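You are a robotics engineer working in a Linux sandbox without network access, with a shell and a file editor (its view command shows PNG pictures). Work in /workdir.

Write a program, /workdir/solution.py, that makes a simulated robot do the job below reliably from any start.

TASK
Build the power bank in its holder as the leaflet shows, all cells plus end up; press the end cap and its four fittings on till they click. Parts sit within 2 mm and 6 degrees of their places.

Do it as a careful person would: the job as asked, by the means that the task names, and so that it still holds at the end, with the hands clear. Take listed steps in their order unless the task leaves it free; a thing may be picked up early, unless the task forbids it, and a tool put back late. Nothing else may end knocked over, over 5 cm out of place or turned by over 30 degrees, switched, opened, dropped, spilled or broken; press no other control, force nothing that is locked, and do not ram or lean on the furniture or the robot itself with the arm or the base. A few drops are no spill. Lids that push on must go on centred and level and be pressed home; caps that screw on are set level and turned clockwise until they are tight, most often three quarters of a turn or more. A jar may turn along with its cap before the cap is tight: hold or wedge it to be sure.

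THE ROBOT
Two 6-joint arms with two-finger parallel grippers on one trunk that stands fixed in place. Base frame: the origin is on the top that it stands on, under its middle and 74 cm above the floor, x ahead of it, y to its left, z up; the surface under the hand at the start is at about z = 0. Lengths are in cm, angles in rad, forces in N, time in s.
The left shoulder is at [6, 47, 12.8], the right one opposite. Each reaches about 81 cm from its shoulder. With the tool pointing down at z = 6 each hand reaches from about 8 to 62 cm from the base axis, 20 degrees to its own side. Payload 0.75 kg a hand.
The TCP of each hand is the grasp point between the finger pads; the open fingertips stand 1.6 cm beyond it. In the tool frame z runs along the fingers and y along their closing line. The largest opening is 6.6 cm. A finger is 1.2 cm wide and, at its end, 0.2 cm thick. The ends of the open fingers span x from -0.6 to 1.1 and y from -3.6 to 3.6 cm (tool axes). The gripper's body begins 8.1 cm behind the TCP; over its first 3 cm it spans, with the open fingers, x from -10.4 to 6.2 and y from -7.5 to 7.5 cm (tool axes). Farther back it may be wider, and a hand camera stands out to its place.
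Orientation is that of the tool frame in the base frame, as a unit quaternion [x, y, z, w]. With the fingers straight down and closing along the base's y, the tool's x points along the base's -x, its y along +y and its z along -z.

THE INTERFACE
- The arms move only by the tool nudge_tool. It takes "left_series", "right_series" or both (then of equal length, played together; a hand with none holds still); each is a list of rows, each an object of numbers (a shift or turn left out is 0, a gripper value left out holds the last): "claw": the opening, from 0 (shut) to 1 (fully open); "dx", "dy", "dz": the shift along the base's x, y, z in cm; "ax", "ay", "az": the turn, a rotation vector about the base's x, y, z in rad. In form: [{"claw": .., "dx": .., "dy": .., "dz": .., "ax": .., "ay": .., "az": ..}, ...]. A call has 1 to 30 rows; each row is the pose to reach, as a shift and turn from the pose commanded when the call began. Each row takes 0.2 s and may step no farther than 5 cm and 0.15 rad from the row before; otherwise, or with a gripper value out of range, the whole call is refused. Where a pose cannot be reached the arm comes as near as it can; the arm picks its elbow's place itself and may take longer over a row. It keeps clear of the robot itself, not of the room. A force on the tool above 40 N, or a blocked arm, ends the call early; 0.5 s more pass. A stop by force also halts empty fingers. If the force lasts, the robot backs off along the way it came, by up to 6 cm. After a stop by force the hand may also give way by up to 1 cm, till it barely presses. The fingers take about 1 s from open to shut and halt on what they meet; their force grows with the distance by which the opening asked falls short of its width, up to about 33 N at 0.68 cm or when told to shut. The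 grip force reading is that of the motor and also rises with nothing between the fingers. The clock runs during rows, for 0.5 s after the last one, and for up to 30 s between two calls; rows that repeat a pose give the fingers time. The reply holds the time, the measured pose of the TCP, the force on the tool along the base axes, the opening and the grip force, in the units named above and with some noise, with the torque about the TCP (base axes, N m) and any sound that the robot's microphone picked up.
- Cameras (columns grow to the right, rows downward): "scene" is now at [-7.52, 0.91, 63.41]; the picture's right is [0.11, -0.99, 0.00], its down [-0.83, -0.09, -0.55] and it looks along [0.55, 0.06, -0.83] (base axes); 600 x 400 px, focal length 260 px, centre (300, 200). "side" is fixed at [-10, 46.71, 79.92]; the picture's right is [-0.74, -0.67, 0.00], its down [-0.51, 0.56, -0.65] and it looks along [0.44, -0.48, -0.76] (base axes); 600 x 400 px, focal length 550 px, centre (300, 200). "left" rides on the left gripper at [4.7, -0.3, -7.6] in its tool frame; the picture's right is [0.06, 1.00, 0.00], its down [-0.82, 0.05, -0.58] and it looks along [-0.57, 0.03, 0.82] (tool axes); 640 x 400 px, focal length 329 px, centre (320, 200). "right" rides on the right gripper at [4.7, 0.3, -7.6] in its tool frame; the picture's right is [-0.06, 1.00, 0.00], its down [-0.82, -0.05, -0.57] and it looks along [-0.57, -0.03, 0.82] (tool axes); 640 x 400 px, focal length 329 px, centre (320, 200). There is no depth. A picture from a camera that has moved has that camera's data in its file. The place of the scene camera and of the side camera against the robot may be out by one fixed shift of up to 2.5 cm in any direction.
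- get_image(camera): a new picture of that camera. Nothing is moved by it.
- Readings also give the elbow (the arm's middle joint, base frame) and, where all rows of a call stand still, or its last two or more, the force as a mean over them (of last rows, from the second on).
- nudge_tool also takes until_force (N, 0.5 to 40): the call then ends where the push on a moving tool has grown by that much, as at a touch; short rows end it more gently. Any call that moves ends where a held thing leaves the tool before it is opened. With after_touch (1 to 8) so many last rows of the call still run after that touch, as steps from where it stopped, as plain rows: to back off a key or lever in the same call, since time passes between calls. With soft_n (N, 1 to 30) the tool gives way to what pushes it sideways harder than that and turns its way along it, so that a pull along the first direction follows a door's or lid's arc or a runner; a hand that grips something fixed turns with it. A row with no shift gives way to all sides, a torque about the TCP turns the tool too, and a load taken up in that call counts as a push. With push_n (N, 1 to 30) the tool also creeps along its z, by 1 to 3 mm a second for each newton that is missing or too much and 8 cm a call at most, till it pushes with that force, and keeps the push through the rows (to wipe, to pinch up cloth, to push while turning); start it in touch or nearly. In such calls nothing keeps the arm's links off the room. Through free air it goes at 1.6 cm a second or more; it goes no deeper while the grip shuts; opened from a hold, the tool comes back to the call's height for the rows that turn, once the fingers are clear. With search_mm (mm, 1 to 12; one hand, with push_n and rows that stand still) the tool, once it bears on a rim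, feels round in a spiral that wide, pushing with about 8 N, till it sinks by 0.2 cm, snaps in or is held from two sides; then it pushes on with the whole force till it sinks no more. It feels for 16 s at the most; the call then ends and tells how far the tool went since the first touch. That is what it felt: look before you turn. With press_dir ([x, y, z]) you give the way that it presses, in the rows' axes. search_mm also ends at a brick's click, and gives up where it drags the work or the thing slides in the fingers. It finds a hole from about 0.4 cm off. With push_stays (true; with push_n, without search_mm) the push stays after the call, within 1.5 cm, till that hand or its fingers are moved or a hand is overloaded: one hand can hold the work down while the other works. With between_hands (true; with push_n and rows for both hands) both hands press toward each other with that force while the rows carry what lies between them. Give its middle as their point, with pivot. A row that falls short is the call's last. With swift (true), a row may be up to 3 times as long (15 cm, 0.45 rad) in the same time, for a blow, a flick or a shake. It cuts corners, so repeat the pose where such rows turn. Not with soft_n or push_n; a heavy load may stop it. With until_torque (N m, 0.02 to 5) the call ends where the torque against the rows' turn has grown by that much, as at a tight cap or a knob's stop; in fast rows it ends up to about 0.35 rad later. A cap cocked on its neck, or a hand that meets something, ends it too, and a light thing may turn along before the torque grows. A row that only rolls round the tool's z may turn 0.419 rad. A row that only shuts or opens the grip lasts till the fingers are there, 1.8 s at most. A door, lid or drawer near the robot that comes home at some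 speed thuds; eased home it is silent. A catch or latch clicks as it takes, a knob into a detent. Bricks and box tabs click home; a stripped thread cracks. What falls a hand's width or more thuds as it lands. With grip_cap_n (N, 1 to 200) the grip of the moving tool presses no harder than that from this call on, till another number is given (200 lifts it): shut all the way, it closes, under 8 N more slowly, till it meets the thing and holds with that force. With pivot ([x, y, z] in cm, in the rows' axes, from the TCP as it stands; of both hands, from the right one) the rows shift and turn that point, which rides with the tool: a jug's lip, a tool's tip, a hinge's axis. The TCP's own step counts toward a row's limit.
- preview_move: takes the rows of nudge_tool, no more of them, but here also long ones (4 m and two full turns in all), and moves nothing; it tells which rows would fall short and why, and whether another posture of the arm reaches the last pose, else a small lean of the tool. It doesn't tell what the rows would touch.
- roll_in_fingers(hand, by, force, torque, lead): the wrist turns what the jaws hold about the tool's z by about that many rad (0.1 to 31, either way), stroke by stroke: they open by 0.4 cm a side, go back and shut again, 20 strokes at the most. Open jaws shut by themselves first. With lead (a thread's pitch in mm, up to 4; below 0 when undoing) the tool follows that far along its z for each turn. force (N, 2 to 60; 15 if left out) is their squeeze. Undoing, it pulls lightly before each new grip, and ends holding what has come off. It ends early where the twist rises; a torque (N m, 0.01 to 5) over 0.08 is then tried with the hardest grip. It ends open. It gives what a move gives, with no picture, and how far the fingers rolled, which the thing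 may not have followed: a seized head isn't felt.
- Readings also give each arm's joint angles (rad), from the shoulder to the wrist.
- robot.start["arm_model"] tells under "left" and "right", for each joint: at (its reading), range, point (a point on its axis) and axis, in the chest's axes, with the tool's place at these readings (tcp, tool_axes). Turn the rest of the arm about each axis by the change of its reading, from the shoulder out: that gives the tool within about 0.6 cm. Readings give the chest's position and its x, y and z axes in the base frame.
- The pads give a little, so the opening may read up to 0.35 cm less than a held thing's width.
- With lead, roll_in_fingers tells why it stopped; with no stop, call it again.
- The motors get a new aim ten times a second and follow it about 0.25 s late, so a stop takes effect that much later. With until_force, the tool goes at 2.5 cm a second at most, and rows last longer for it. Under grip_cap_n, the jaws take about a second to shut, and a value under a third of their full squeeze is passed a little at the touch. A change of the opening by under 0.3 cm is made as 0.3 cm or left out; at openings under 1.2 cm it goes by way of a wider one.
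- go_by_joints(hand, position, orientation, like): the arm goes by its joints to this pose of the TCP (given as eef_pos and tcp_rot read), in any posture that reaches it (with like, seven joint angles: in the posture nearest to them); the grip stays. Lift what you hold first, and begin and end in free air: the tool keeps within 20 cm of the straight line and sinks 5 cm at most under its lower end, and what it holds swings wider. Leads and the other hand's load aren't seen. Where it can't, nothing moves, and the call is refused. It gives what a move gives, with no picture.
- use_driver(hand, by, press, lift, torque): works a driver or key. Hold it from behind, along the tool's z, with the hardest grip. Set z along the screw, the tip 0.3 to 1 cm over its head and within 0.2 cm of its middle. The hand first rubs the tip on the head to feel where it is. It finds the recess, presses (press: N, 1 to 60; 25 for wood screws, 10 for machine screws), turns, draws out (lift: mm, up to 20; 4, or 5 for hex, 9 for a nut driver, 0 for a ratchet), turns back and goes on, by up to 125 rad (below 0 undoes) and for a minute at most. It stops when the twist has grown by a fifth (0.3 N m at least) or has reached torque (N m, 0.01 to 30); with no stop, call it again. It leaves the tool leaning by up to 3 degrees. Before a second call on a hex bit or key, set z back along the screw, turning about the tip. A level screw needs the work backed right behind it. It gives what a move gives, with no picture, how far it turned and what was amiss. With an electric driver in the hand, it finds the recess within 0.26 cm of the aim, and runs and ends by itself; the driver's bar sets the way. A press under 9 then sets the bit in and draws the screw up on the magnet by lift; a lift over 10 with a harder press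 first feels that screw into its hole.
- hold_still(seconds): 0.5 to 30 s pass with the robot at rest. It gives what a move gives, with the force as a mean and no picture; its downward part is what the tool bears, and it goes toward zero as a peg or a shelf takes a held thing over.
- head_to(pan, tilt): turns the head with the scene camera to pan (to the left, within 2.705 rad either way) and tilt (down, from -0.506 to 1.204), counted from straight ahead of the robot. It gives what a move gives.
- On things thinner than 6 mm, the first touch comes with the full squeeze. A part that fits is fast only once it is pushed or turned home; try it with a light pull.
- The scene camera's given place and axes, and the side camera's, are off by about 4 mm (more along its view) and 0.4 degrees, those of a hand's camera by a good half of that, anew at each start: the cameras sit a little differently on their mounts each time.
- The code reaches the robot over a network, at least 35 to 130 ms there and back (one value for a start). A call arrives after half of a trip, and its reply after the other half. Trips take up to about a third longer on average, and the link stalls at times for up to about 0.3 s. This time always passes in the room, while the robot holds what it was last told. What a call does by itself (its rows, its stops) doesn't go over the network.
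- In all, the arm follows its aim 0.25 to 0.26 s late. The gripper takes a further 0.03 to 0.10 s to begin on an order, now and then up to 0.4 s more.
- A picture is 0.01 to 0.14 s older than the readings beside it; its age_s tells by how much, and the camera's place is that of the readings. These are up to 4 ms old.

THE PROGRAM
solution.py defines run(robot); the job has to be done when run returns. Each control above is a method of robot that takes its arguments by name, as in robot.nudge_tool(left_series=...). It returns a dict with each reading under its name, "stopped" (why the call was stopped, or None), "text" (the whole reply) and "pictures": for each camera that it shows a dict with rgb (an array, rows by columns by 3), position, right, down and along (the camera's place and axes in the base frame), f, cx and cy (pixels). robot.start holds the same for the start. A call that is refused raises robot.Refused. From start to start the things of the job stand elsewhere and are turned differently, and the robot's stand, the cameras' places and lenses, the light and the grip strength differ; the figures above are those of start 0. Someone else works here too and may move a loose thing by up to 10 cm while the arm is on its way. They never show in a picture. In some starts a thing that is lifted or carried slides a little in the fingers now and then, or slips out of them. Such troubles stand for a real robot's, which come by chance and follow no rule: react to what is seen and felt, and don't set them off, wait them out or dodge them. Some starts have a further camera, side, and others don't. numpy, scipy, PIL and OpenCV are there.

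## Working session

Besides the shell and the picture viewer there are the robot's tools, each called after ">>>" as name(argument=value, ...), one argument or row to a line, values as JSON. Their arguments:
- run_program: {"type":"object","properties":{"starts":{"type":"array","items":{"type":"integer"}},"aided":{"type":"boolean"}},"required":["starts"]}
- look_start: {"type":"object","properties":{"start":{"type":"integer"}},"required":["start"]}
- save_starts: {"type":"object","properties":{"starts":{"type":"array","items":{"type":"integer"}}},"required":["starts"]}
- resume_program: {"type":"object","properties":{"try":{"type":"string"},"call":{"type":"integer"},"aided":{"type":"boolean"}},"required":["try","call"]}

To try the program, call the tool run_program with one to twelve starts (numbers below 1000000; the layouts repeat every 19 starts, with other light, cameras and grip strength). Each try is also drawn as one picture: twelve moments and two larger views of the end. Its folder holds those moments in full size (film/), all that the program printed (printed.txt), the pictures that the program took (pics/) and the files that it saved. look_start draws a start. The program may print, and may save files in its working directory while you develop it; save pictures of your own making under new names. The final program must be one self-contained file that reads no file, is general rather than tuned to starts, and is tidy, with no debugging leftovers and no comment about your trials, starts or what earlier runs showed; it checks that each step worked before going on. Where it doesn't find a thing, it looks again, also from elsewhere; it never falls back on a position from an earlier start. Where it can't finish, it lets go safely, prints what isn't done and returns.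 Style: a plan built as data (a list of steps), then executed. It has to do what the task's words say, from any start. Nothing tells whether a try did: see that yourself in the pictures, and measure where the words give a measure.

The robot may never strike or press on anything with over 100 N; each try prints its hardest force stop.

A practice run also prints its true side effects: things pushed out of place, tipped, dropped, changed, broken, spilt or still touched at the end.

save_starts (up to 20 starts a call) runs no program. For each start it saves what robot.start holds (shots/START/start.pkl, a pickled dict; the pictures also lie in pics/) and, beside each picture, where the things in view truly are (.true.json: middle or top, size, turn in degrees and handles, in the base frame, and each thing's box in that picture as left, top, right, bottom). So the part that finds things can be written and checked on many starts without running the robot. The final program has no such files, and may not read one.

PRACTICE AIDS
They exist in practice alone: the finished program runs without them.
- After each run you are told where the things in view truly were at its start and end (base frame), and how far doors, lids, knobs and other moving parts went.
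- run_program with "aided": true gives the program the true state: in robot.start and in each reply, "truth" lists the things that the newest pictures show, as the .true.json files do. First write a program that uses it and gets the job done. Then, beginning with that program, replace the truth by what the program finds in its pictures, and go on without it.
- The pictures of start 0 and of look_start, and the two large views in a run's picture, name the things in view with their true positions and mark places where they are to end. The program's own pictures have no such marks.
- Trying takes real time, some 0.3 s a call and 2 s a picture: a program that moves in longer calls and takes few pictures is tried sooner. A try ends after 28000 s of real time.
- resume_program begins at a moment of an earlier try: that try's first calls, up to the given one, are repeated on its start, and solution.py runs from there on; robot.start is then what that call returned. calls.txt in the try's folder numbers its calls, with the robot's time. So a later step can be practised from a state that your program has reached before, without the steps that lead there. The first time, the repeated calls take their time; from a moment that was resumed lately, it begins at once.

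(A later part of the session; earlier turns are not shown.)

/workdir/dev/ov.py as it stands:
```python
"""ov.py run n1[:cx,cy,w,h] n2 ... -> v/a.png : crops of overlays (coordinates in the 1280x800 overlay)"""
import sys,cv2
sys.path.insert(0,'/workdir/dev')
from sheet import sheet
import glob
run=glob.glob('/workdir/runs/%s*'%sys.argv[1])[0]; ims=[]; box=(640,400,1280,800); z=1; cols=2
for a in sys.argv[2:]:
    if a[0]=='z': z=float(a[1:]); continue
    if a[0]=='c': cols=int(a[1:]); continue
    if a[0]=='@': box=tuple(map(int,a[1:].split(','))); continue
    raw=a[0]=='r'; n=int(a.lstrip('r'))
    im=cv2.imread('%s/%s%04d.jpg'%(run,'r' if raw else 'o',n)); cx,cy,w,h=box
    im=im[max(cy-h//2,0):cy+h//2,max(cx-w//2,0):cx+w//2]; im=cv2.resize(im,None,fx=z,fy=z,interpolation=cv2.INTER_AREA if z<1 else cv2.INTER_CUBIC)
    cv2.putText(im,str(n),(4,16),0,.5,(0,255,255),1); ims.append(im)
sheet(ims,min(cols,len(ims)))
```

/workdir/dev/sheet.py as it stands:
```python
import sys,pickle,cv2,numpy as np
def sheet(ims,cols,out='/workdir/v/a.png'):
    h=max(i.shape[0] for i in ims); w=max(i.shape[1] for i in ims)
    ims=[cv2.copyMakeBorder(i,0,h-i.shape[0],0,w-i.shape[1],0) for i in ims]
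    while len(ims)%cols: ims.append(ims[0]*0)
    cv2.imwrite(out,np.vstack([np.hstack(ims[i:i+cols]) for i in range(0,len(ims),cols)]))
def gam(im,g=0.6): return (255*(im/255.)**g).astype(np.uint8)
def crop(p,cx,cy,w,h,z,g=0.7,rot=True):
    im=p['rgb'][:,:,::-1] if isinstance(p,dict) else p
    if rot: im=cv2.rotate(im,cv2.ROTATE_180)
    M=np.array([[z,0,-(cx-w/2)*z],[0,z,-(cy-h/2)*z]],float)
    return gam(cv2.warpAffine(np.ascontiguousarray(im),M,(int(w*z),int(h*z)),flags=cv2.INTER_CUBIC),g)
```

View /workdir/v/a.png

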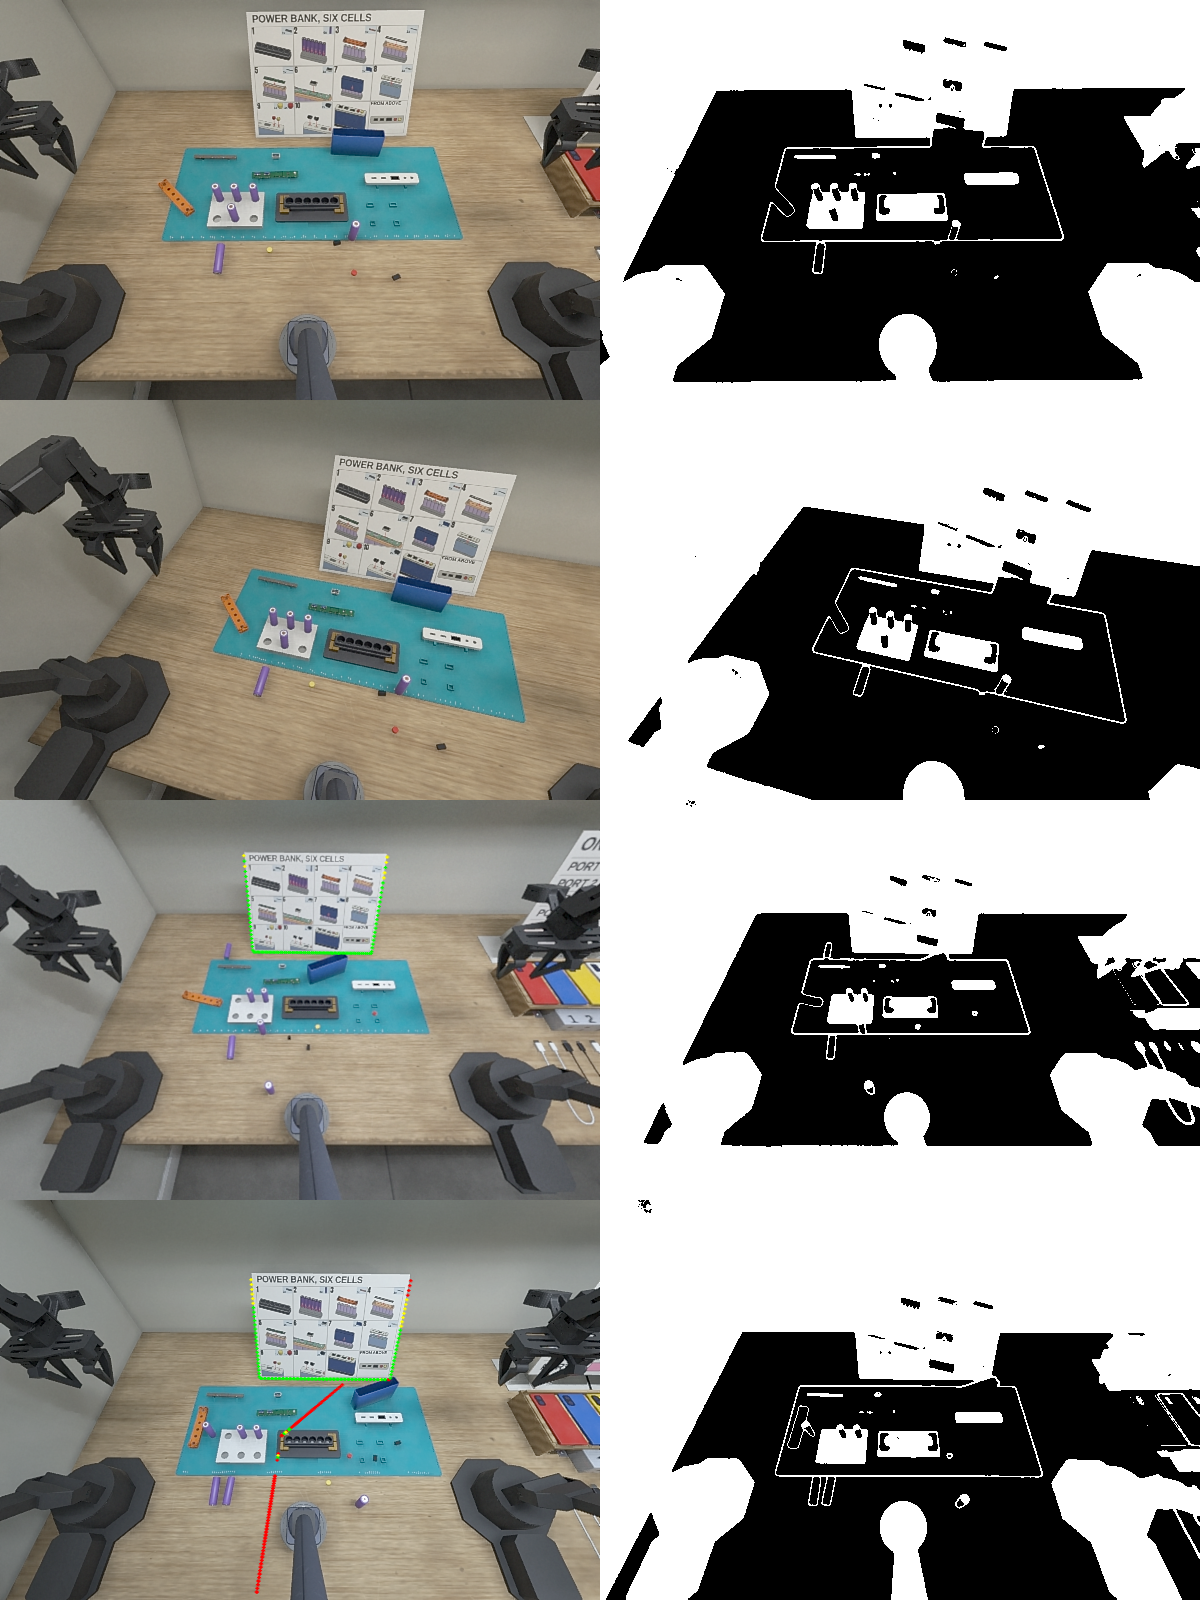

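```bash
cd /workdir && grep -v creep runs/026_start48/log.txt | grep -v locate | grep -v jaws | grep -v "True agree" | cut -c1-170 | sed -n '1,175p'
```

```text
OVERVIEW 4
  FOUND mat [23.94 -2.3   0.45] z 0.30 tilt 0 yaw -90 ['0.97']
  FOUND leaflet [47.61 -8.13 13.54] z 0.31 tilt 27 yaw -91 ['0.93']
  FOUND holder [18.46 -2.32  0.7 ] z 0.30 tilt 0 yaw -90 ['0.96']
  FOUND rack [17.64 15.32  1.05] z 0.30 tilt 0 yaw -90 ['0.86']
CALIBRATED [19.36 -2.06  0.3 ] head [8.2 5.7 2.8] mm [-0.  -0.1 -0.9] deg [array([ 0.3 , -0.74, -0.18,  3.51,  0.06,  0.84]), array([-0.87,  0.36, -0.45, -0.4 ,  1.89,  1
SAVED cal.pkl call 43
STEP 0 cell 43 time 90 cpu 8
OVERVIEW 45
EXAMINE [ 41.13 -30.15   1.  ] right [47, 49]
EXAMINE [ 36.63 -18.55   1.  ] right [51, 53]
  FOUND sleeve [ 33.24 -21.73   3.81] z 0.26 tilt 0 yaw -70 ['0.52', '0.82']
  FOUND end cap [ 26.31 -22.25   1.55] z 1.05 tilt 0 yaw -91 ['0.98', '0.52']
EXAMINE [ 16.04 -12.83   1.  ] right [55, 57]
  FOUND red button [ 15.59 -12.61   0.88] z 0.30 tilt 0 yaw 174 ['0.81', '1.00']
EXAMINE [ 14.83 -19.52   1.  ] right [59, 61]
  FOUND port cover [ 14.81 -19.19   0.83] z 0.30 tilt 0 yaw -14 ['0.94', '1.00']
EXAMINE [  5.43 -15.36   1.  ] right [63, 65]
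  FOUND cell [  3.85 -13.42   3.21] z -0.04 tilt 0 yaw 174 ['0.69', '1.00']
EXAMINE [14.53  9.56  1.  ] left [68, 70]
  FOUND cell [21.37 11.2   3.89] z 0.64 tilt 0 yaw 174 ['0.99', '0.96']
EXAMINE [18.67  9.55  1.  ] left [72, 74]
  FOUND board [29.09  6.68  1.44] z 1.04 tilt 0 yaw -89 ['0.66', '0.67']
  FOUND cell [21.46 15.4   3.88] z 0.63 tilt 0 yaw 174 ['0.85', '0.93']
EXAMINE [22.81  9.51  1.  ] left [76, 78]
EXAMINE [14.87 13.76  1.  ] left [80, 82]
  FOUND cell [ 7.53 17.71  0.98] z 1.04 tilt 91 yaw -94 ['1.00', '1.00']
EXAMINE [14.67 17.9   1.  ] left [84, 86]
  FOUND cell [ 7.52 21.12  0.9 ] z 0.90 tilt 90 yaw -90 ['0.51', '1.00']
EXAMINE [16.36 21.55  1.  ] left [88, 90]
  FOUND spacer [25.14 28.55  1.05] z 0.37 tilt 0 yaw 177 ['0.53', '0.96']
  FOUND cell [22.61 24.31  3.56] z 0.31 tilt 0 yaw 174 ['0.93', '0.94']
EXAMINE [20.63 21.96  1.  ] left [92, 94]
EXAMINE [23.59 19.07  1.  ] left [96, 98]
EXAMINE [35.94  6.87  1.  ] left [100, 102]
  FOUND gauge [35.11  6.49  1.29] z 0.99 tilt 0 yaw -90 ['0.79', '0.67']
EXAMINE [35.04 19.36  1.  ] left [104, 106]
  FOUND contact strip [35.44 22.56  1.2 ] z 1.06 tilt 0 yaw -93 ['0.61', '1.00']
EXAMINE [ 8.89 -6.69  1.  ] right [110, 112]
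  FOUND yellow lens [ 8.89 -6.52  0.6 ] z 0.02 tilt 0 yaw 174 ['0.89', '1.00']
EXAMINE [ 18.93 -25.72   1.  ] right [114, 116]
  FOUND port cover [ 18.96 -26.11   0.82] z 0.30 tilt 0 yaw -75 ['0.94', '1.00']
SEARCHED time 248 cpu 35
SAVED f116.pkl call 116
 PICK 116 cell left [22.56 24.32  3.56] tilt 0 gap 1.4 tool z [ 0.07 -0.16 -0.99]
  POLES [119, 121, 124] tilt 0 [[2.0, 1.62, 2.66], [None, None, None]]
  tips in part [4.63 4.82]
  SINK 157 from [ 0.2  0.1 22. ] mm [-0.3  0.1  0.1] deg rests -0.05 owed 0.48 now [ 0.1 -0.9 -0.5] mm [-0.6  0.   0.4] deg
RESULT cell True [-0.9 -0.2  0.1] mm [-0. -0.  0.] deg
SAVED s0.pkl call 164
STEP 1 cell 164 time 300 cpu 38
 PICK 164 cell right [  3.85 -13.42   3.21] tilt 0 gap 1.4 tool z [-0.07  0.16 -0.98]
  POLES [168, 170, 173] tilt 0 [[2.52, 2.78, 3.74], [None, None, None]]
  tips in part [4.66 4.84]
  SINK 205 from [-0.3  0.5 22.7] mm [-0.3 -0.3  0.5] deg rests -0.07 owed 0.42 now [ 0.2  2.  -0.7] mm [ 0.2 -0.5  0.5] deg
RESULT cell True [ 0.4 -0.2  0.8] mm [-0.   0.  -0.1] deg
SAVED s1.pkl call 212
STEP 2 cell 212 time 364 cpu 40
 PICK 212 cell left [21.46 15.38  3.88] tilt 0 gap 1.4 tool z [ 0.07 -0.16 -0.98]
  POLES [215, 217, 220] tilt 0 [[2.15, 1.89, 2.71], [None, None, None]]
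  tips in part [4.72 4.91]
  SINK 252 from [-0.6  0.1 22.9] mm [ 0.6  0.2 -0.3] deg rests 1.92 owed 0.51 now [ 0.5 -1.9 19.2] mm [0.1 0.  0. ] deg
  SINK 277 from [-0.3 -0.4 22.4] mm [-0.1  0.2  0.4] deg rests -0.06 owed 0.47 now [ 0.6 -1.8 -0.6] mm [-0.7  0.1  1. ] deg
RESULT cell True [0.1 0.6 1. ] mm [-0.   0.  -0.1] deg
SAVED s2.pkl call 284
STEP 3 cell 284 time 468 cpu 43
 PICK 284 cell left [21.33 11.22  3.89] tilt 0 gap 1.4 tool z [ 0.07 -0.16 -0.98]
  POLES [286, 288, 291] tilt 0 [[2.0, 1.86, 2.71], [None, None, None]]
  tips in part [4.77 4.95]
  SINK 320 from [-0.2 -0.3 23.2] mm [-0.4 -0.   0.5] deg rests 0.31 owed 0.35 now [ 0.5 -0.3  3.1] mm [-0.3 -0.1  0.9] deg
RESULT cell True [-2.4 -0.3  1.6] mm [-0.1  0.   0.1] deg
SAVED s3.pkl call 327
STEP 4 cell 327 time 530 cpu 45
  POLES [329] tilt 90 [[None], [1.19]]
 PICK 329 cell left [ 7.46 21.08  0.88] tilt 90 gap 0.7 tool z [ 0.71  0.01 -0.71]
  POLES [331, 333, 336] tilt 91 [[None, None, None], [None, None, None]]
  tips in part [4.49 5.24]
 SETDOWN 350 cell [41. 36.  0.]
  SINK 360 from [ 0.9 -1.2  5.8] mm [ 0.6 -1.   0.1] deg rests 0.09 owed 0.32 now [ 1.8 -0.5  0.9] mm [ 0.3 -1.6  0.6] deg
 PICK 363 cell left [41.18 35.93  3.25] tilt 0 gap 1.4 tool z [ 0.15 -0.08 -0.98]
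  POLES [365, 367, 370] tilt 0 [[2.27, 2.68, 3.37], [None, None, None]]
  tips in part [4.71 4.89]
  SINK 400 from [ 0.1  0.2 21.8] mm [-0.5 -0.1  0.2] deg rests 0.19 owed 0.41 now [ 0.5 -0.8  1.9] mm [-1.3 -0.4  0.7] deg
RESULT cell True [-1.3  0.4  1. ] mm [-0.   0.  -0.1] deg
SAVED s4.pkl call 407
STEP 5 cell 407 time 645 cpu 48
  POLES [409] tilt 91 [[None], [1.19]]
 PICK 409 cell left [ 7.53 17.67  0.96] tilt 91 gap 1.4 tool z [ 0.71 -0.05 -0.71]
  POLES [411, 413, 416] tilt 91 [[None, None, None], [None, None, None]]
  tips in part [4.43 5.18]
 SETDOWN 430 cell [ 5. 12.  0.]
  SINK 441 from [ 0.1 -0.2  6.4] mm [ 1.4  0.4 -0.1] deg rests -0.05 owed 0.25 now [-0.7 -1.2 -0.5] mm [ 0.5  0.1 -0. ] deg
 PICK 444 cell left [ 4.92 11.88  3.25] tilt 0 gap 1.4 tool z [-0.06 -0.16 -0.98]
  POLES [446, 448, 451] tilt 0 [[1.26, 1.72, 1.98], [None, None, None]]
  tips in part [4.63 4.81]
  SINK 480 from [ 0.  -0.4 22.8] mm [-0.3  0.4  0.4] deg rests 0.25 owed 0.38 now [ 0.5 -0.6  2.5] mm [-0.2  0.3  0.9] deg
RESULT cell True [-2.2 -0.3  1.3] mm [-0.1  0.  -0. ] deg
SAVED s5.pkl call 487
STEP 6 spacer 487 time 761 cpu 51
 PICK 487 spacer left [25.14 28.55  1.05] tilt 0 gap 1.4 tool z [ 0.11 -0.   -0.99]
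  tips in part [0.22 0.32]
  SINK 546 from [-0.5  0.1  8.3] mm [-0.2  0.1  0.4] deg rests 0.60 owed 0.47 now [ 0.8 -0.9  6. ] mm [-0.7 -0.1  0.7] deg
  SINK 594 from [-0.3  1.1 10.1] mm [-0.3 -0.1  0.1] deg rests 0.61 owed 0.50 now [-0.  -1.5  6.1] mm [-1.2 -0.2  0.3] deg
  SINK 618 from [-0.3  0.2  8.4] mm [-0.2  0.4  0.3] deg rests 0.58 owed 0.37 now [ 0.6 -1.2  5.8] mm [-0.7  0.2  0.3] deg
  SINK 663 from [0.7 0.5 8.5] mm [ 0.2 -0.   0.3] deg rests 0.54 owed 0.31 now [ 0.5 -0.4  5.4] mm [-0.  -0.3  0.3] deg
  SINK 694 from [-0.4  0.2  7.5] mm [-0.9 -0.2  0.3] deg rests 0.61 owed 0.47 now [ 0.2 -1.1  6.1] mm [-1.6 -0.5  0.4] deg
  SINK 712 from [0.2 0.  9. ] mm [-0.4 -0.2  0.3] deg rests 0.61 owed 0.52 now [ 0.1 -1.2  6.1] mm [-0.8 -0.3  0.3] deg
  SINK 729 from [-0.3 -0.   9. ] mm [0.3 0.2 0.2] deg rests 0.64 owed 0.34 now [ 0.8 -0.4  6.4] mm [-0.1  0.1  0.3] deg
  SINK 754 from [-0.2 -0.6  9.3] mm [ 0.2 -0.1  0. ] deg rests 0.64 owed 0.46 now [ 0.3 -1.   6.4] mm [-0.4 -0.4  0.2] deg
  SINK 800 from [-0.3 -0.8 10.5] mm [-0.3 -0.3 -0. ] deg rests 0.56 owed 0.37 now [ 0.8 -0.1  5.6] mm [-0.5 -0.4  0.1] deg
  SINK 817 from [-0.1 -0.4  8.8] mm [-0.5 -0.1  0.1] deg rests 0.64 owed 0.37 now [ 0.7 -1.   6.4] mm [-0.8 -0.3  0.2] deg
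  SINK 856 from [-0.2  0.5  8.9] mm [-0.4  0.  -0. ] deg rests 0.61 owed 0.50 now [ 0.4 -0.6  6.1] mm [-0.6  0.   0.1] deg
PRINT 858 the spacer does not go in; trying again
 SETDOWN 859 spacer [ 2. 18.  0.]
  SINK 868 from [0.2 0.4 6.3] mm [-0.2 -0.2 -0.2] deg rests -0.12 owed 0.15 now [ 0.1 -1.3 -1.2] mm [-0.4 -0.1 -0.1] deg
 PICK 872 spacer left [ 1.99 17.88  0.68] tilt 0 gap 1.4 tool z [-0.01 -0.1  -0.99]
  tips in part [0.24 0.33]
  SINK 909 from [ 0.2 -0.   8.8] mm [0.1 0.1 0.4] deg rests 0.66 owed 0.39 now [ 0.4 -0.9  6.6] mm [-0.2  0.   0.7] deg
  SINK 955 from [ 0.2 -0.1  9.4] mm [-0.2 -0.3  0.2] deg rests 0.63 owed 0.48 now [-0.1 -1.   6.3] mm [-0.8 -0.4  0.2] deg
  SINK 972 from [ 0.1 -0.2  9.5] mm [-0.4 -0.3  0.1] deg rests 0.61 owed 0.39 now [-0.1 -0.9  6.1] mm [-0.8 -0.3  0.1] deg
  SINK 990 from [0.1 0.3 9.2] mm [ 0.1 -0.   0.1] deg rests 0.62 owed 0.52 now [ 0.1 -1.   6.2] mm [-0.6 -0.2  0.2] deg
  SINK 1022 from [ 0.3 -0.2  9.5] mm [-0.3 -0.2  0.1] deg rests 0.66 owed 0.51 now [ 0.5 -0.8  6.6] mm [-0.7 -0.5  0.2] deg
  SINK 1047 from [ 0.3 -0.3  9.3] mm [-0.7 -0.1  0.2] deg rests 0.60 owed 0.47 now [ 0.3 -0.4  6. ] mm [-1.1 -0.2  0.3] deg
  SINK 1071 from [-0.1 -0.1  8.8] mm [-0.5 -0.3  0.3] deg rests 0.63 owed 0.37 now [ 0.6 -0.5  6.3] mm [-0.7 -0.4  0.3] deg
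  SINK 1096 from [ 0.1  0.2 10.1] mm [ 0.1 -0.1  0. ] deg rests 0.64 owed 0.45 now [ 0.5 -1.2  6.4] mm [-0.3 -0.2  0.1] deg
  SINK 1114 from [-0.1  0.3  8.5] mm [-0.4 -0.6  0.2] deg rests 0.59 owed 0.47 now [ 0.5 -0.7  5.9] mm [-1.3 -0.8  0.3] deg
  SINK 1138 from [ 0.2 -0.2  9.6] mm [ 0.1 -0.2 -0.2] deg rests 0.61 owed 0.35 now [ 0.7 -1.1  6.1] mm [-0.5 -0.4 -0.2] deg
  SINK 1156 from [-0.3  0.2  8.7] mm [-0.1  0.  -0. ] deg rests 0.66 owed 0.44 now [ 0.2 -0.7  6.6] mm [-1.1 -0.3  0.3] deg
PRINT 1158 the spacer does not go in; trying again
 SETDOWN 1159 spacer [ 2. 18.  0.]
  SINK 1168 from [ 1.1 -0.3  5.5] mm [-0.3 -0.2  0.6] deg rests -0.13 owed 0.14 now [-0.9 -1.  -1.3] mm [-0.5 -0.2  0.7] deg
 PICK 1172 spacer left [ 1.91 17.9   0.68] tilt 0 gap 1.4 tool z [-0.01 -0.1  -0.99]
  tips in part [0.21 0.31]
  SINK 1217 from [ 0.1 -0.7  9.6] mm [-0.4 -0.2 -0.1] deg rests 0.58 owed 0.43 now [0.4 0.3 5.8] mm [-0.4 -0.3 -0. ] deg
  SINK 1234 from [0.3 0.1 9.4] mm [-0.2 -0.   0.1] deg rests 0.67 owed 0.36 now [ 0.1 -1.2  6.7] mm [-0.8 -0.1  0.4] deg
  SINK 1251 from [ 0.2 -0.1  8.4] mm [-0.1  0.1  0.1] deg rests 0.65 owed 0.41 now [ 0.6 -1.1  6.5] mm [-0.6 -0.1  0.1] deg
  SINK 1269 from [-0.2  0.   9.3] mm [-0.1  0.2  0.3] deg rests 0.59 owed 0.50 now [ 0.3 -0.4  5.9] mm [-0.5  0.1  0.4] deg
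  SINK 1286 from [0.2 0.2 8.7] mm [-0.3 -0.3  0. ] deg rests 0.53 owed 0.36 now [0.5 0.1 5.3] mm [-0.6 -0.5  0.2] deg
  SINK 1304 from [-0.   0.6  8.5] mm [ 0.6  0.2 -0. ] deg rests 0.64 owed 0.53 now [ 0.4 -1.6  6.4] mm [-0.2 -0.   0. ] deg
  SINK 1322 from [ 0.5 -0.1  8.8] mm [-0.8 -0.   0. ] deg rests 0.60 owed 0.52 now [ 0.5 -0.9  6. ] mm [-1.6 -0.2  0.3] deg
  SINK 1361 from [-0.7  0.4 10.1] mm [0.5 0.2 0.1] deg rests 0.68 owed 0.47 now [ 0.2 -1.   6.8] mm [-0.4  0.2  0.3] deg
  SINK 1382 from [ 0.1 -0.4  9.4] mm [0.1 0.  0.1] deg rests -0.00 owed 0.38 now [ 0.5 -0.3 -0. ] mm [-0.3 -0.2  0.4] deg
RESULT spacer True [-0.2 -0.  -0. ] mm [-0.4  0.5  0. ] deg
SAVED s6.pkl call 1389
STEP 7 contact strip 1389 time 2010 cpu 116
 PICK 1389 contact strip left [35.44 22.56  1.2 ] tilt 0 gap 1.4 tool z [ 0.  0. -1.]
  tips in part [0.07 0.06]
  SINK 1438 from [-0.1 -0.3  9.9] mm [-0.   0.2  0.3] deg rests -0.06 owed 0.51 now [ 0.3 -0.5 -0.6] mm [-1.1  0.1  0.6] deg
RESULT contact strip True [0.1 0.1 0.1] mm [-0.  -0.  -0.1] deg
SAVED s7.pkl call 1445
STEP 8 board 1445 time 2062 cpu 119
 PICK 1445 board left [29.09  6.68  1.44] tilt 0 gap 1.4 tool z [ 0. -0. -1.]
  tips in part [-0.13 -0.15]
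  SINK 1483 from [-0.1 -0.4  5.6] mm [1.  0.2 0.1] deg rests -0.06 owed 0.39 now [ 0.1 -0.8 -0.6] mm [0.6 0.1 0.4] deg
RESULT board True [0.1 0.1 0.1] mm [-0.  0. -0.] deg
SAVED s8.pkl call 1490
STEP 9 gauge 1490 time 2115 cpu 123
 PICK 1490 gauge left [35.11  6.49  1.29] tilt 0 gap 1.4 tool z [ 0. -0. -1.]
  tips in part [0.2  0.21]
  SINK 1529 from [-0.4  0.1  4.6] mm [-0.2 -0.2  0.4] deg rests 0.10 owed 0.41 now [ 0.2 -0.4  1. ] mm [-0.9 -0.3  0.7] deg
RESULT gauge True [ 0.  -0.3  0.4] mm [-0.   0.   0.3] deg
SAVED s9.pkl call 1536
STEP 10 sleeve 1536 time 2162 cpu 125
 PICK 1536 sleeve right [ 33.24 -21.73   3.81] tilt 0 gap 1.4 tool z [-0.06  0.16 -0.99]
  tips in part [4.93 5.11]
  SINK 1605 from [ 0.8 -0.  66. ] mm [ 0.3 -0.2  0.1] deg rests 0.12 owed 0.41 now [-0.1  1.4  1.2] mm [ 0.7 -0.   0.4] deg
RESULT sleeve True [-0.2 -1.2  0.7] mm [-0.  -0.   0.3] deg
SAVED s10.pkl call 1612
STEP 11 end cap 1612 time 2242 cpu 130
 PICK 1612 end cap right [ 26.31 -22.25   1.55] tilt 0 gap 1.4 tool z [ 0.    0.1  -0.99]
  tips in part [0.23 0.34]
  SINK 1672 from [0.3 0.7 7.3] mm [0.4 0.1 0. ] deg rests 0.13 owed 0.40 now [0.5 0.  1.3] mm [ 0.3  0.  -0.1] deg
   call 1673 {} {'heard': 'snap'} F [2.1, 2.0, 16.1]
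  PRESS 1 steps, clicked True [-0.3 -0.7 -0.7] mm [ 0.2 -0.1 -0. ] deg
RESULT end cap True [0.1 0.1 0.2] mm [-0.  0. -0.] deg
```

```bash
cd /workdir && grep -v creep runs/026_start48/log.txt | sed -n '/^STEP 6/,/SINK 618/p' | cut -c1-170; grep creep runs/026_start48/log.txt | awk '$2>1364 && $2<1383' | cut -c1-150; python3 dev/ov.py 026_start48 @640,450,1000,700 z.6 c2 $(grep -v creep runs/026_start48/log.txt | sed -n '/^STEP 6/,/SINK 546/p' | grep 'locate' | grep base | awk '{print $2}') 486
```

```text
STEP 6 spacer 487 time 761 cpu 51
 PICK 487 spacer left [25.14 28.55  1.05] tilt 0 gap 1.4 tool z [ 0.11 -0.   -0.99]
  locate 489 spacer agree 0.96 moved [-0.5 -0.3 -0. ] mm [-0.1  0.1  0. ] deg at [25.09 28.52  0.37] tilt 0.2
  locate 491 spacer agree 0.96 moved [-0.1 -0.1  0.2] mm [ 0. -0. -0.] deg at [25.08 28.51  0.38] tilt 0.2
  locate 491 spacer agree 0.96 moved [-0.   0.   0.1] mm [ 0.2 -0.  -0. ] deg at [25.08 28.51  0.39] tilt 0.3
  locate 491 spacer agree 0.96 moved [-0.4  0.1  0.6] mm [ 0.  -0.3 -0. ] deg at [25.09 28.51  0.36] tilt 0.3
  locate 494 spacer agree 0.97 moved [-0.3 -0.1  0.2] mm [0.  0.1 0. ] deg at [25.06 28.5   0.38] tilt 0.2
  jaws [ 0.1 -0.2  0.1] mm [-0.  0. -0.] deg w 2.31
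  grip 502 True agree 0.96 moved [0.3 0.  0.2] mm [ 0.1 -0.4  0. ] deg w 2.31
  tips in part [0.22 0.32]
  grip 504 True agree 0.95 moved [-0.  -0.   0.2] mm [ 0.1 -0.2  0. ] deg w 2.31
  locate 504 base agree 0.74 moved [ 0.3 -1.3  0.1] mm [-0.  -0.  -0.1] deg at [19.4  -2.3   1.15] tilt 0.1
  grip 506 True agree 0.92 moved [-0.   0.1  0.2] mm [-0.1 -0.   0. ] deg w 2.31
  locate 506 base agree 0.70 moved [-0.7 -0.2 -0.5] mm [-0. -0.  0.] deg at [19.33 -2.31  1.1 ] tilt 0.1
  grip 509 True agree 0.88 moved [-0.  -0.   0.1] mm [ 0.1 -0.1  0. ] deg w 2.31
  locate 509 base agree 0.60 moved [ 0.  -0.1 -0.3] mm [ 0.  -0.  -0.1] deg at [19.34 -2.32  1.07] tilt 0.1
  SINK 546 from [-0.5  0.1  8.3] mm [-0.2  0.1  0.4] deg rests 0.60 owed 0.47 now [ 0.8 -0.9  6. ] mm [-0.7 -0.1  0.7] deg
  grip 550 True agree 0.94 moved [ 0.1 -0.1 -0.3] mm [-0.1  0.6  0. ] deg w 2.31
  locate 550 base agree 0.76 moved [-0.1 -0.3  0.3] mm [-0.  -0.  -0.1] deg at [19.33 -2.35  1.1 ] tilt 0.1
  grip 552 True agree 0.91 moved [-0.   0.1  0.2] mm [ 0.1 -0.   0. ] deg w 2.31
  locate 552 base agree 0.81 moved [-0.2  0.1 -0. ] mm [-0.  -0.   0.1] deg at [19.31 -2.34  1.1 ] tilt 0.1
  grip 555 True agree 0.85 moved [-0.2 -0.   0.2] mm [ 0.  -0.1  0. ] deg w 2.31
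  locate 555 base agree 0.77 moved [ 0.2 -0.   0.1] mm [-0.  -0.   0.1] deg at [19.34 -2.34  1.11] tilt 0.1
  SINK 594 from [-0.3  1.1 10.1] mm [-0.3 -0.1  0.1] deg rests 0.61 owed 0.50 now [-0.  -1.5  6.1] mm [-1.2 -0.2  0.3] deg
  grip 598 True agree 0.94 moved [ 0.3 -0.1 -0.6] mm [-0.1  0.9 -0.1] deg w 2.31
  locate 598 base agree 0.86 moved [ 0.8 -0.1  0.3] mm [-0.  -0.   0.1] deg at [19.41 -2.36  1.14] tilt 0.1
  grip 600 True agree 0.93 moved [-0.1  0.1  0.3] mm [ 0.  -0.2  0.1] deg w 2.31
  locate 600 base agree 0.83 moved [-0.6  0.2 -0.6] mm [-0.  -0.   0.1] deg at [19.36 -2.33  1.08] tilt 0.2
  grip 603 True agree 0.90 moved [-0.  -0.   0.2] mm [ 0.  -0.2  0. ] deg w 2.31
  locate 603 base agree 0.74 moved [ 0.4 -0.4  0.2] mm [-0.  -0.   0.1] deg at [19.4  -2.37  1.1 ] tilt 0.2
  SINK 618 from [-0.3  0.2  8.4] mm [-0.2  0.4  0.3] deg rests 0.58 owed 0.37 now [ 0.6 -1.2  5.8] mm [-0.7  0.2  0.3] deg
   creep 1371 T z 11.06 err [ 1.9 -2.5  1.3] mm [-0.6 -0.  -0. ] deg F [1.3, -2.4, 3.9]
   creep 1372 T z 10.66 err [ 0.5 -0.5  0.1] mm [-0.2 -0.1 -0.1] deg F [1.1, -3.1, 4.0]
   creep 1373   z 10.36 err [-0.5  0.7  0. ] mm [0.1 0.  0. ] deg F [1.9, -4.2, 5.4]
   creep 1374   z 10.11 err [-0.2  0.1 -0.2] mm [-0.   0.   0.1] deg F [0.3, -4.4, 5.0]
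   creep 1375   z 9.86 err [ 0.1 -0.4  0.4] mm [0.1 0.  0.1] deg F [0.2, -2.6, 5.1]
   creep 1376   z 9.70 err [ 0.3  0.2 -0.5] mm [0.1 0.  0.1] deg F [1.1, -4.7, 4.8]
   creep 1377   z 9.45 err [ 0.4 -0.1  1.2] mm [-0.  -0.1  0.1] deg F [2.2, -6.0, 8.3]
   creep 1378   z 9.37 err [ 0.7 -0.3  1.8] mm [-0.1 -0.2  0.1] deg F [1.7, -7.2, 12.5]
   creep 1379   z 9.34 err [ 0.4  0.5 -1.5] mm [-0.  -0.1  0.2] deg F [2.6, -4.7, 5.2]
   creep 1380   z 8.99 err [ 0.3  0.1 -0.2] mm [-0.  -0.1  0.4] deg F [2.2, -1.6, 6.9]
   creep 1381   z 8.77 err [ 0.4 -0.5  1.8] mm [-0.3 -0.2  0.4] deg F [1.9, -5.5, 10.7]
   creep 1382   z 8.75 err [ 0.5 -0.3  2. ] mm [-0.3 -0.2  0.4] deg F [3.0, -6.1, 14.6][ WARN:0@0.027] global loadsave.cpp:275 findDecoder imread_('/workdir/runs/026_start48/o0486.jpg'): can't open/read file: check file path/integrity
Traceback (most recent call last):
  File "/workdir/dev/ov.py", line 13, in <module>
    im=im[max(cy-h//2,0):cy+h//2,max(cx-w//2,0):cx+w//2]; im=cv2.resize(im,None,fx=z,fy=z,interpolation=cv2.INTER_AREA if z<1 else cv2.INTER_CUBIC)
       ~~^^^^^^^^^^^^^^^^^^^^^^^^^^^^^^^^^^^^^^^^^^^^^^^
TypeError: 'NoneType' object is not subscriptable
```

View /workdir/v/a.png

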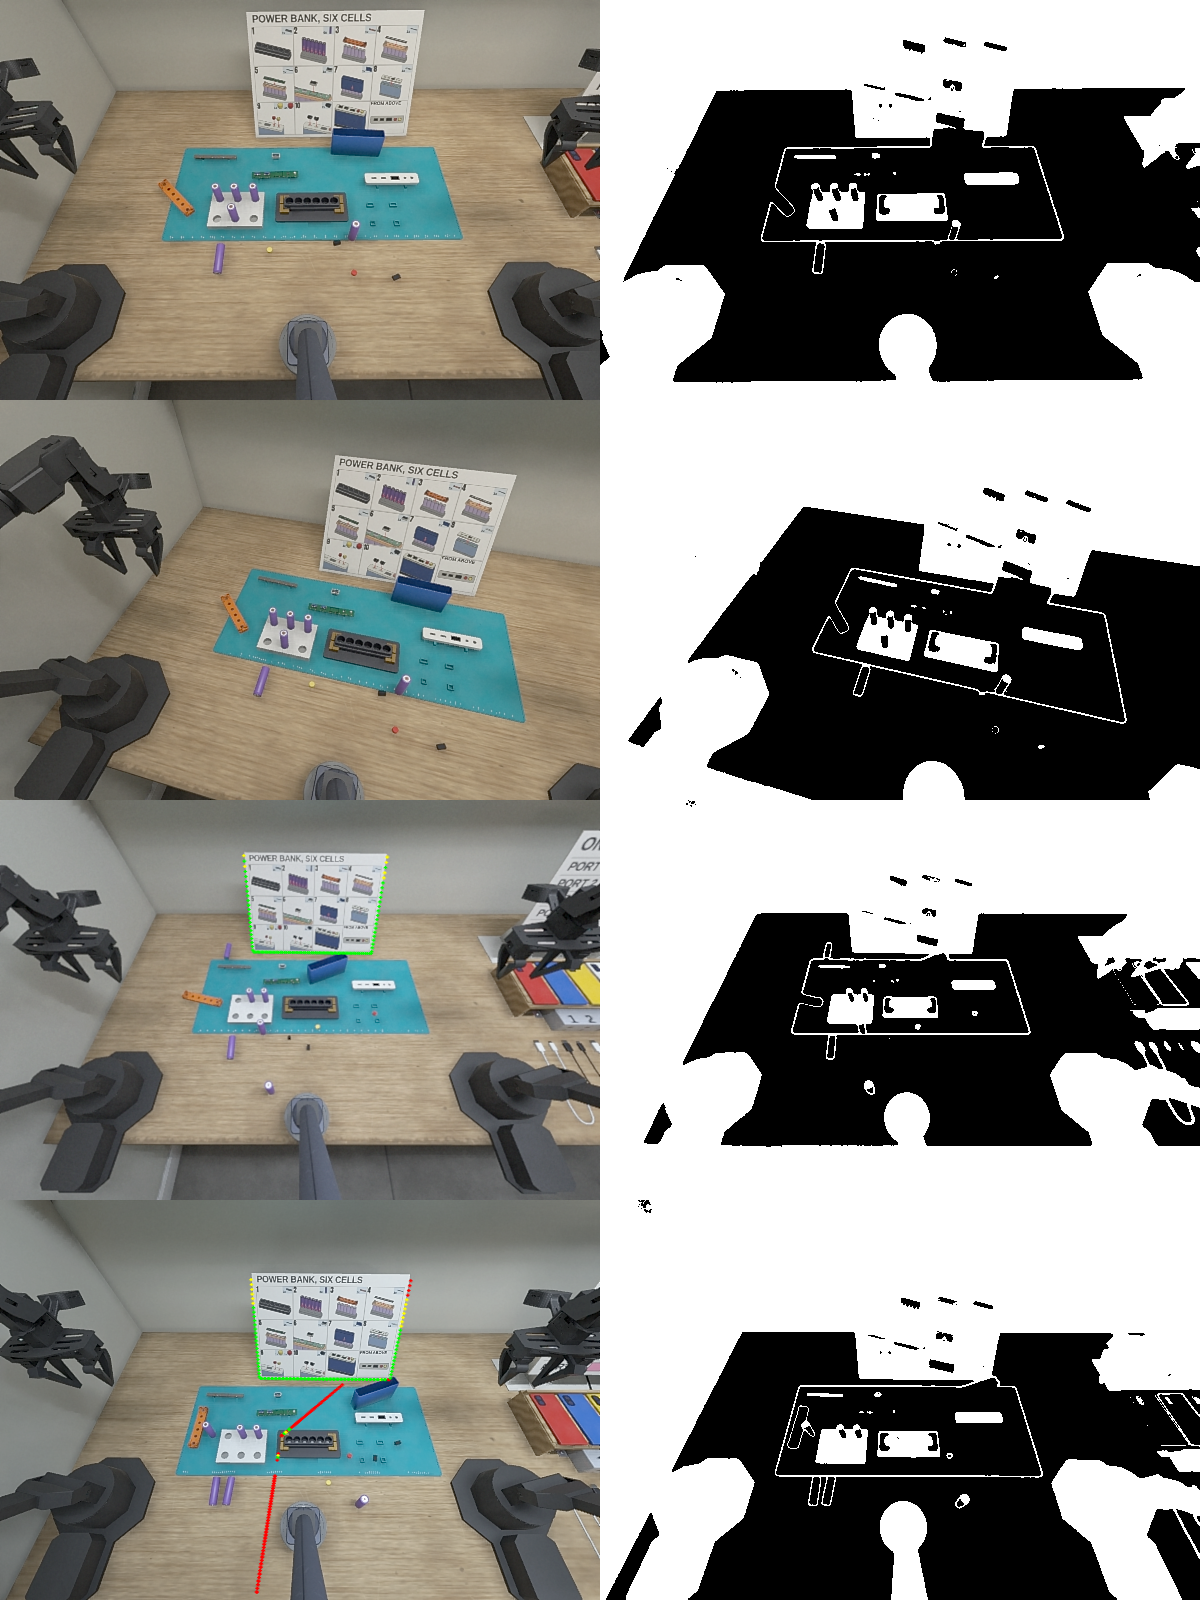

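```bash
cd /workdir && ls runs/026_start48/o04[789]* ; python3 dev/ov.py 026_start48 @640,500,900,600 z.7 c2 504 506 550 552 485 487
```

```text
runs/026_start48/o0485.jpg
runs/026_start48/o0487.jpg
runs/026_start48/o0489.jpg
runs/026_start48/o0491.jpg
runs/026_start48/o0494.jpg
```

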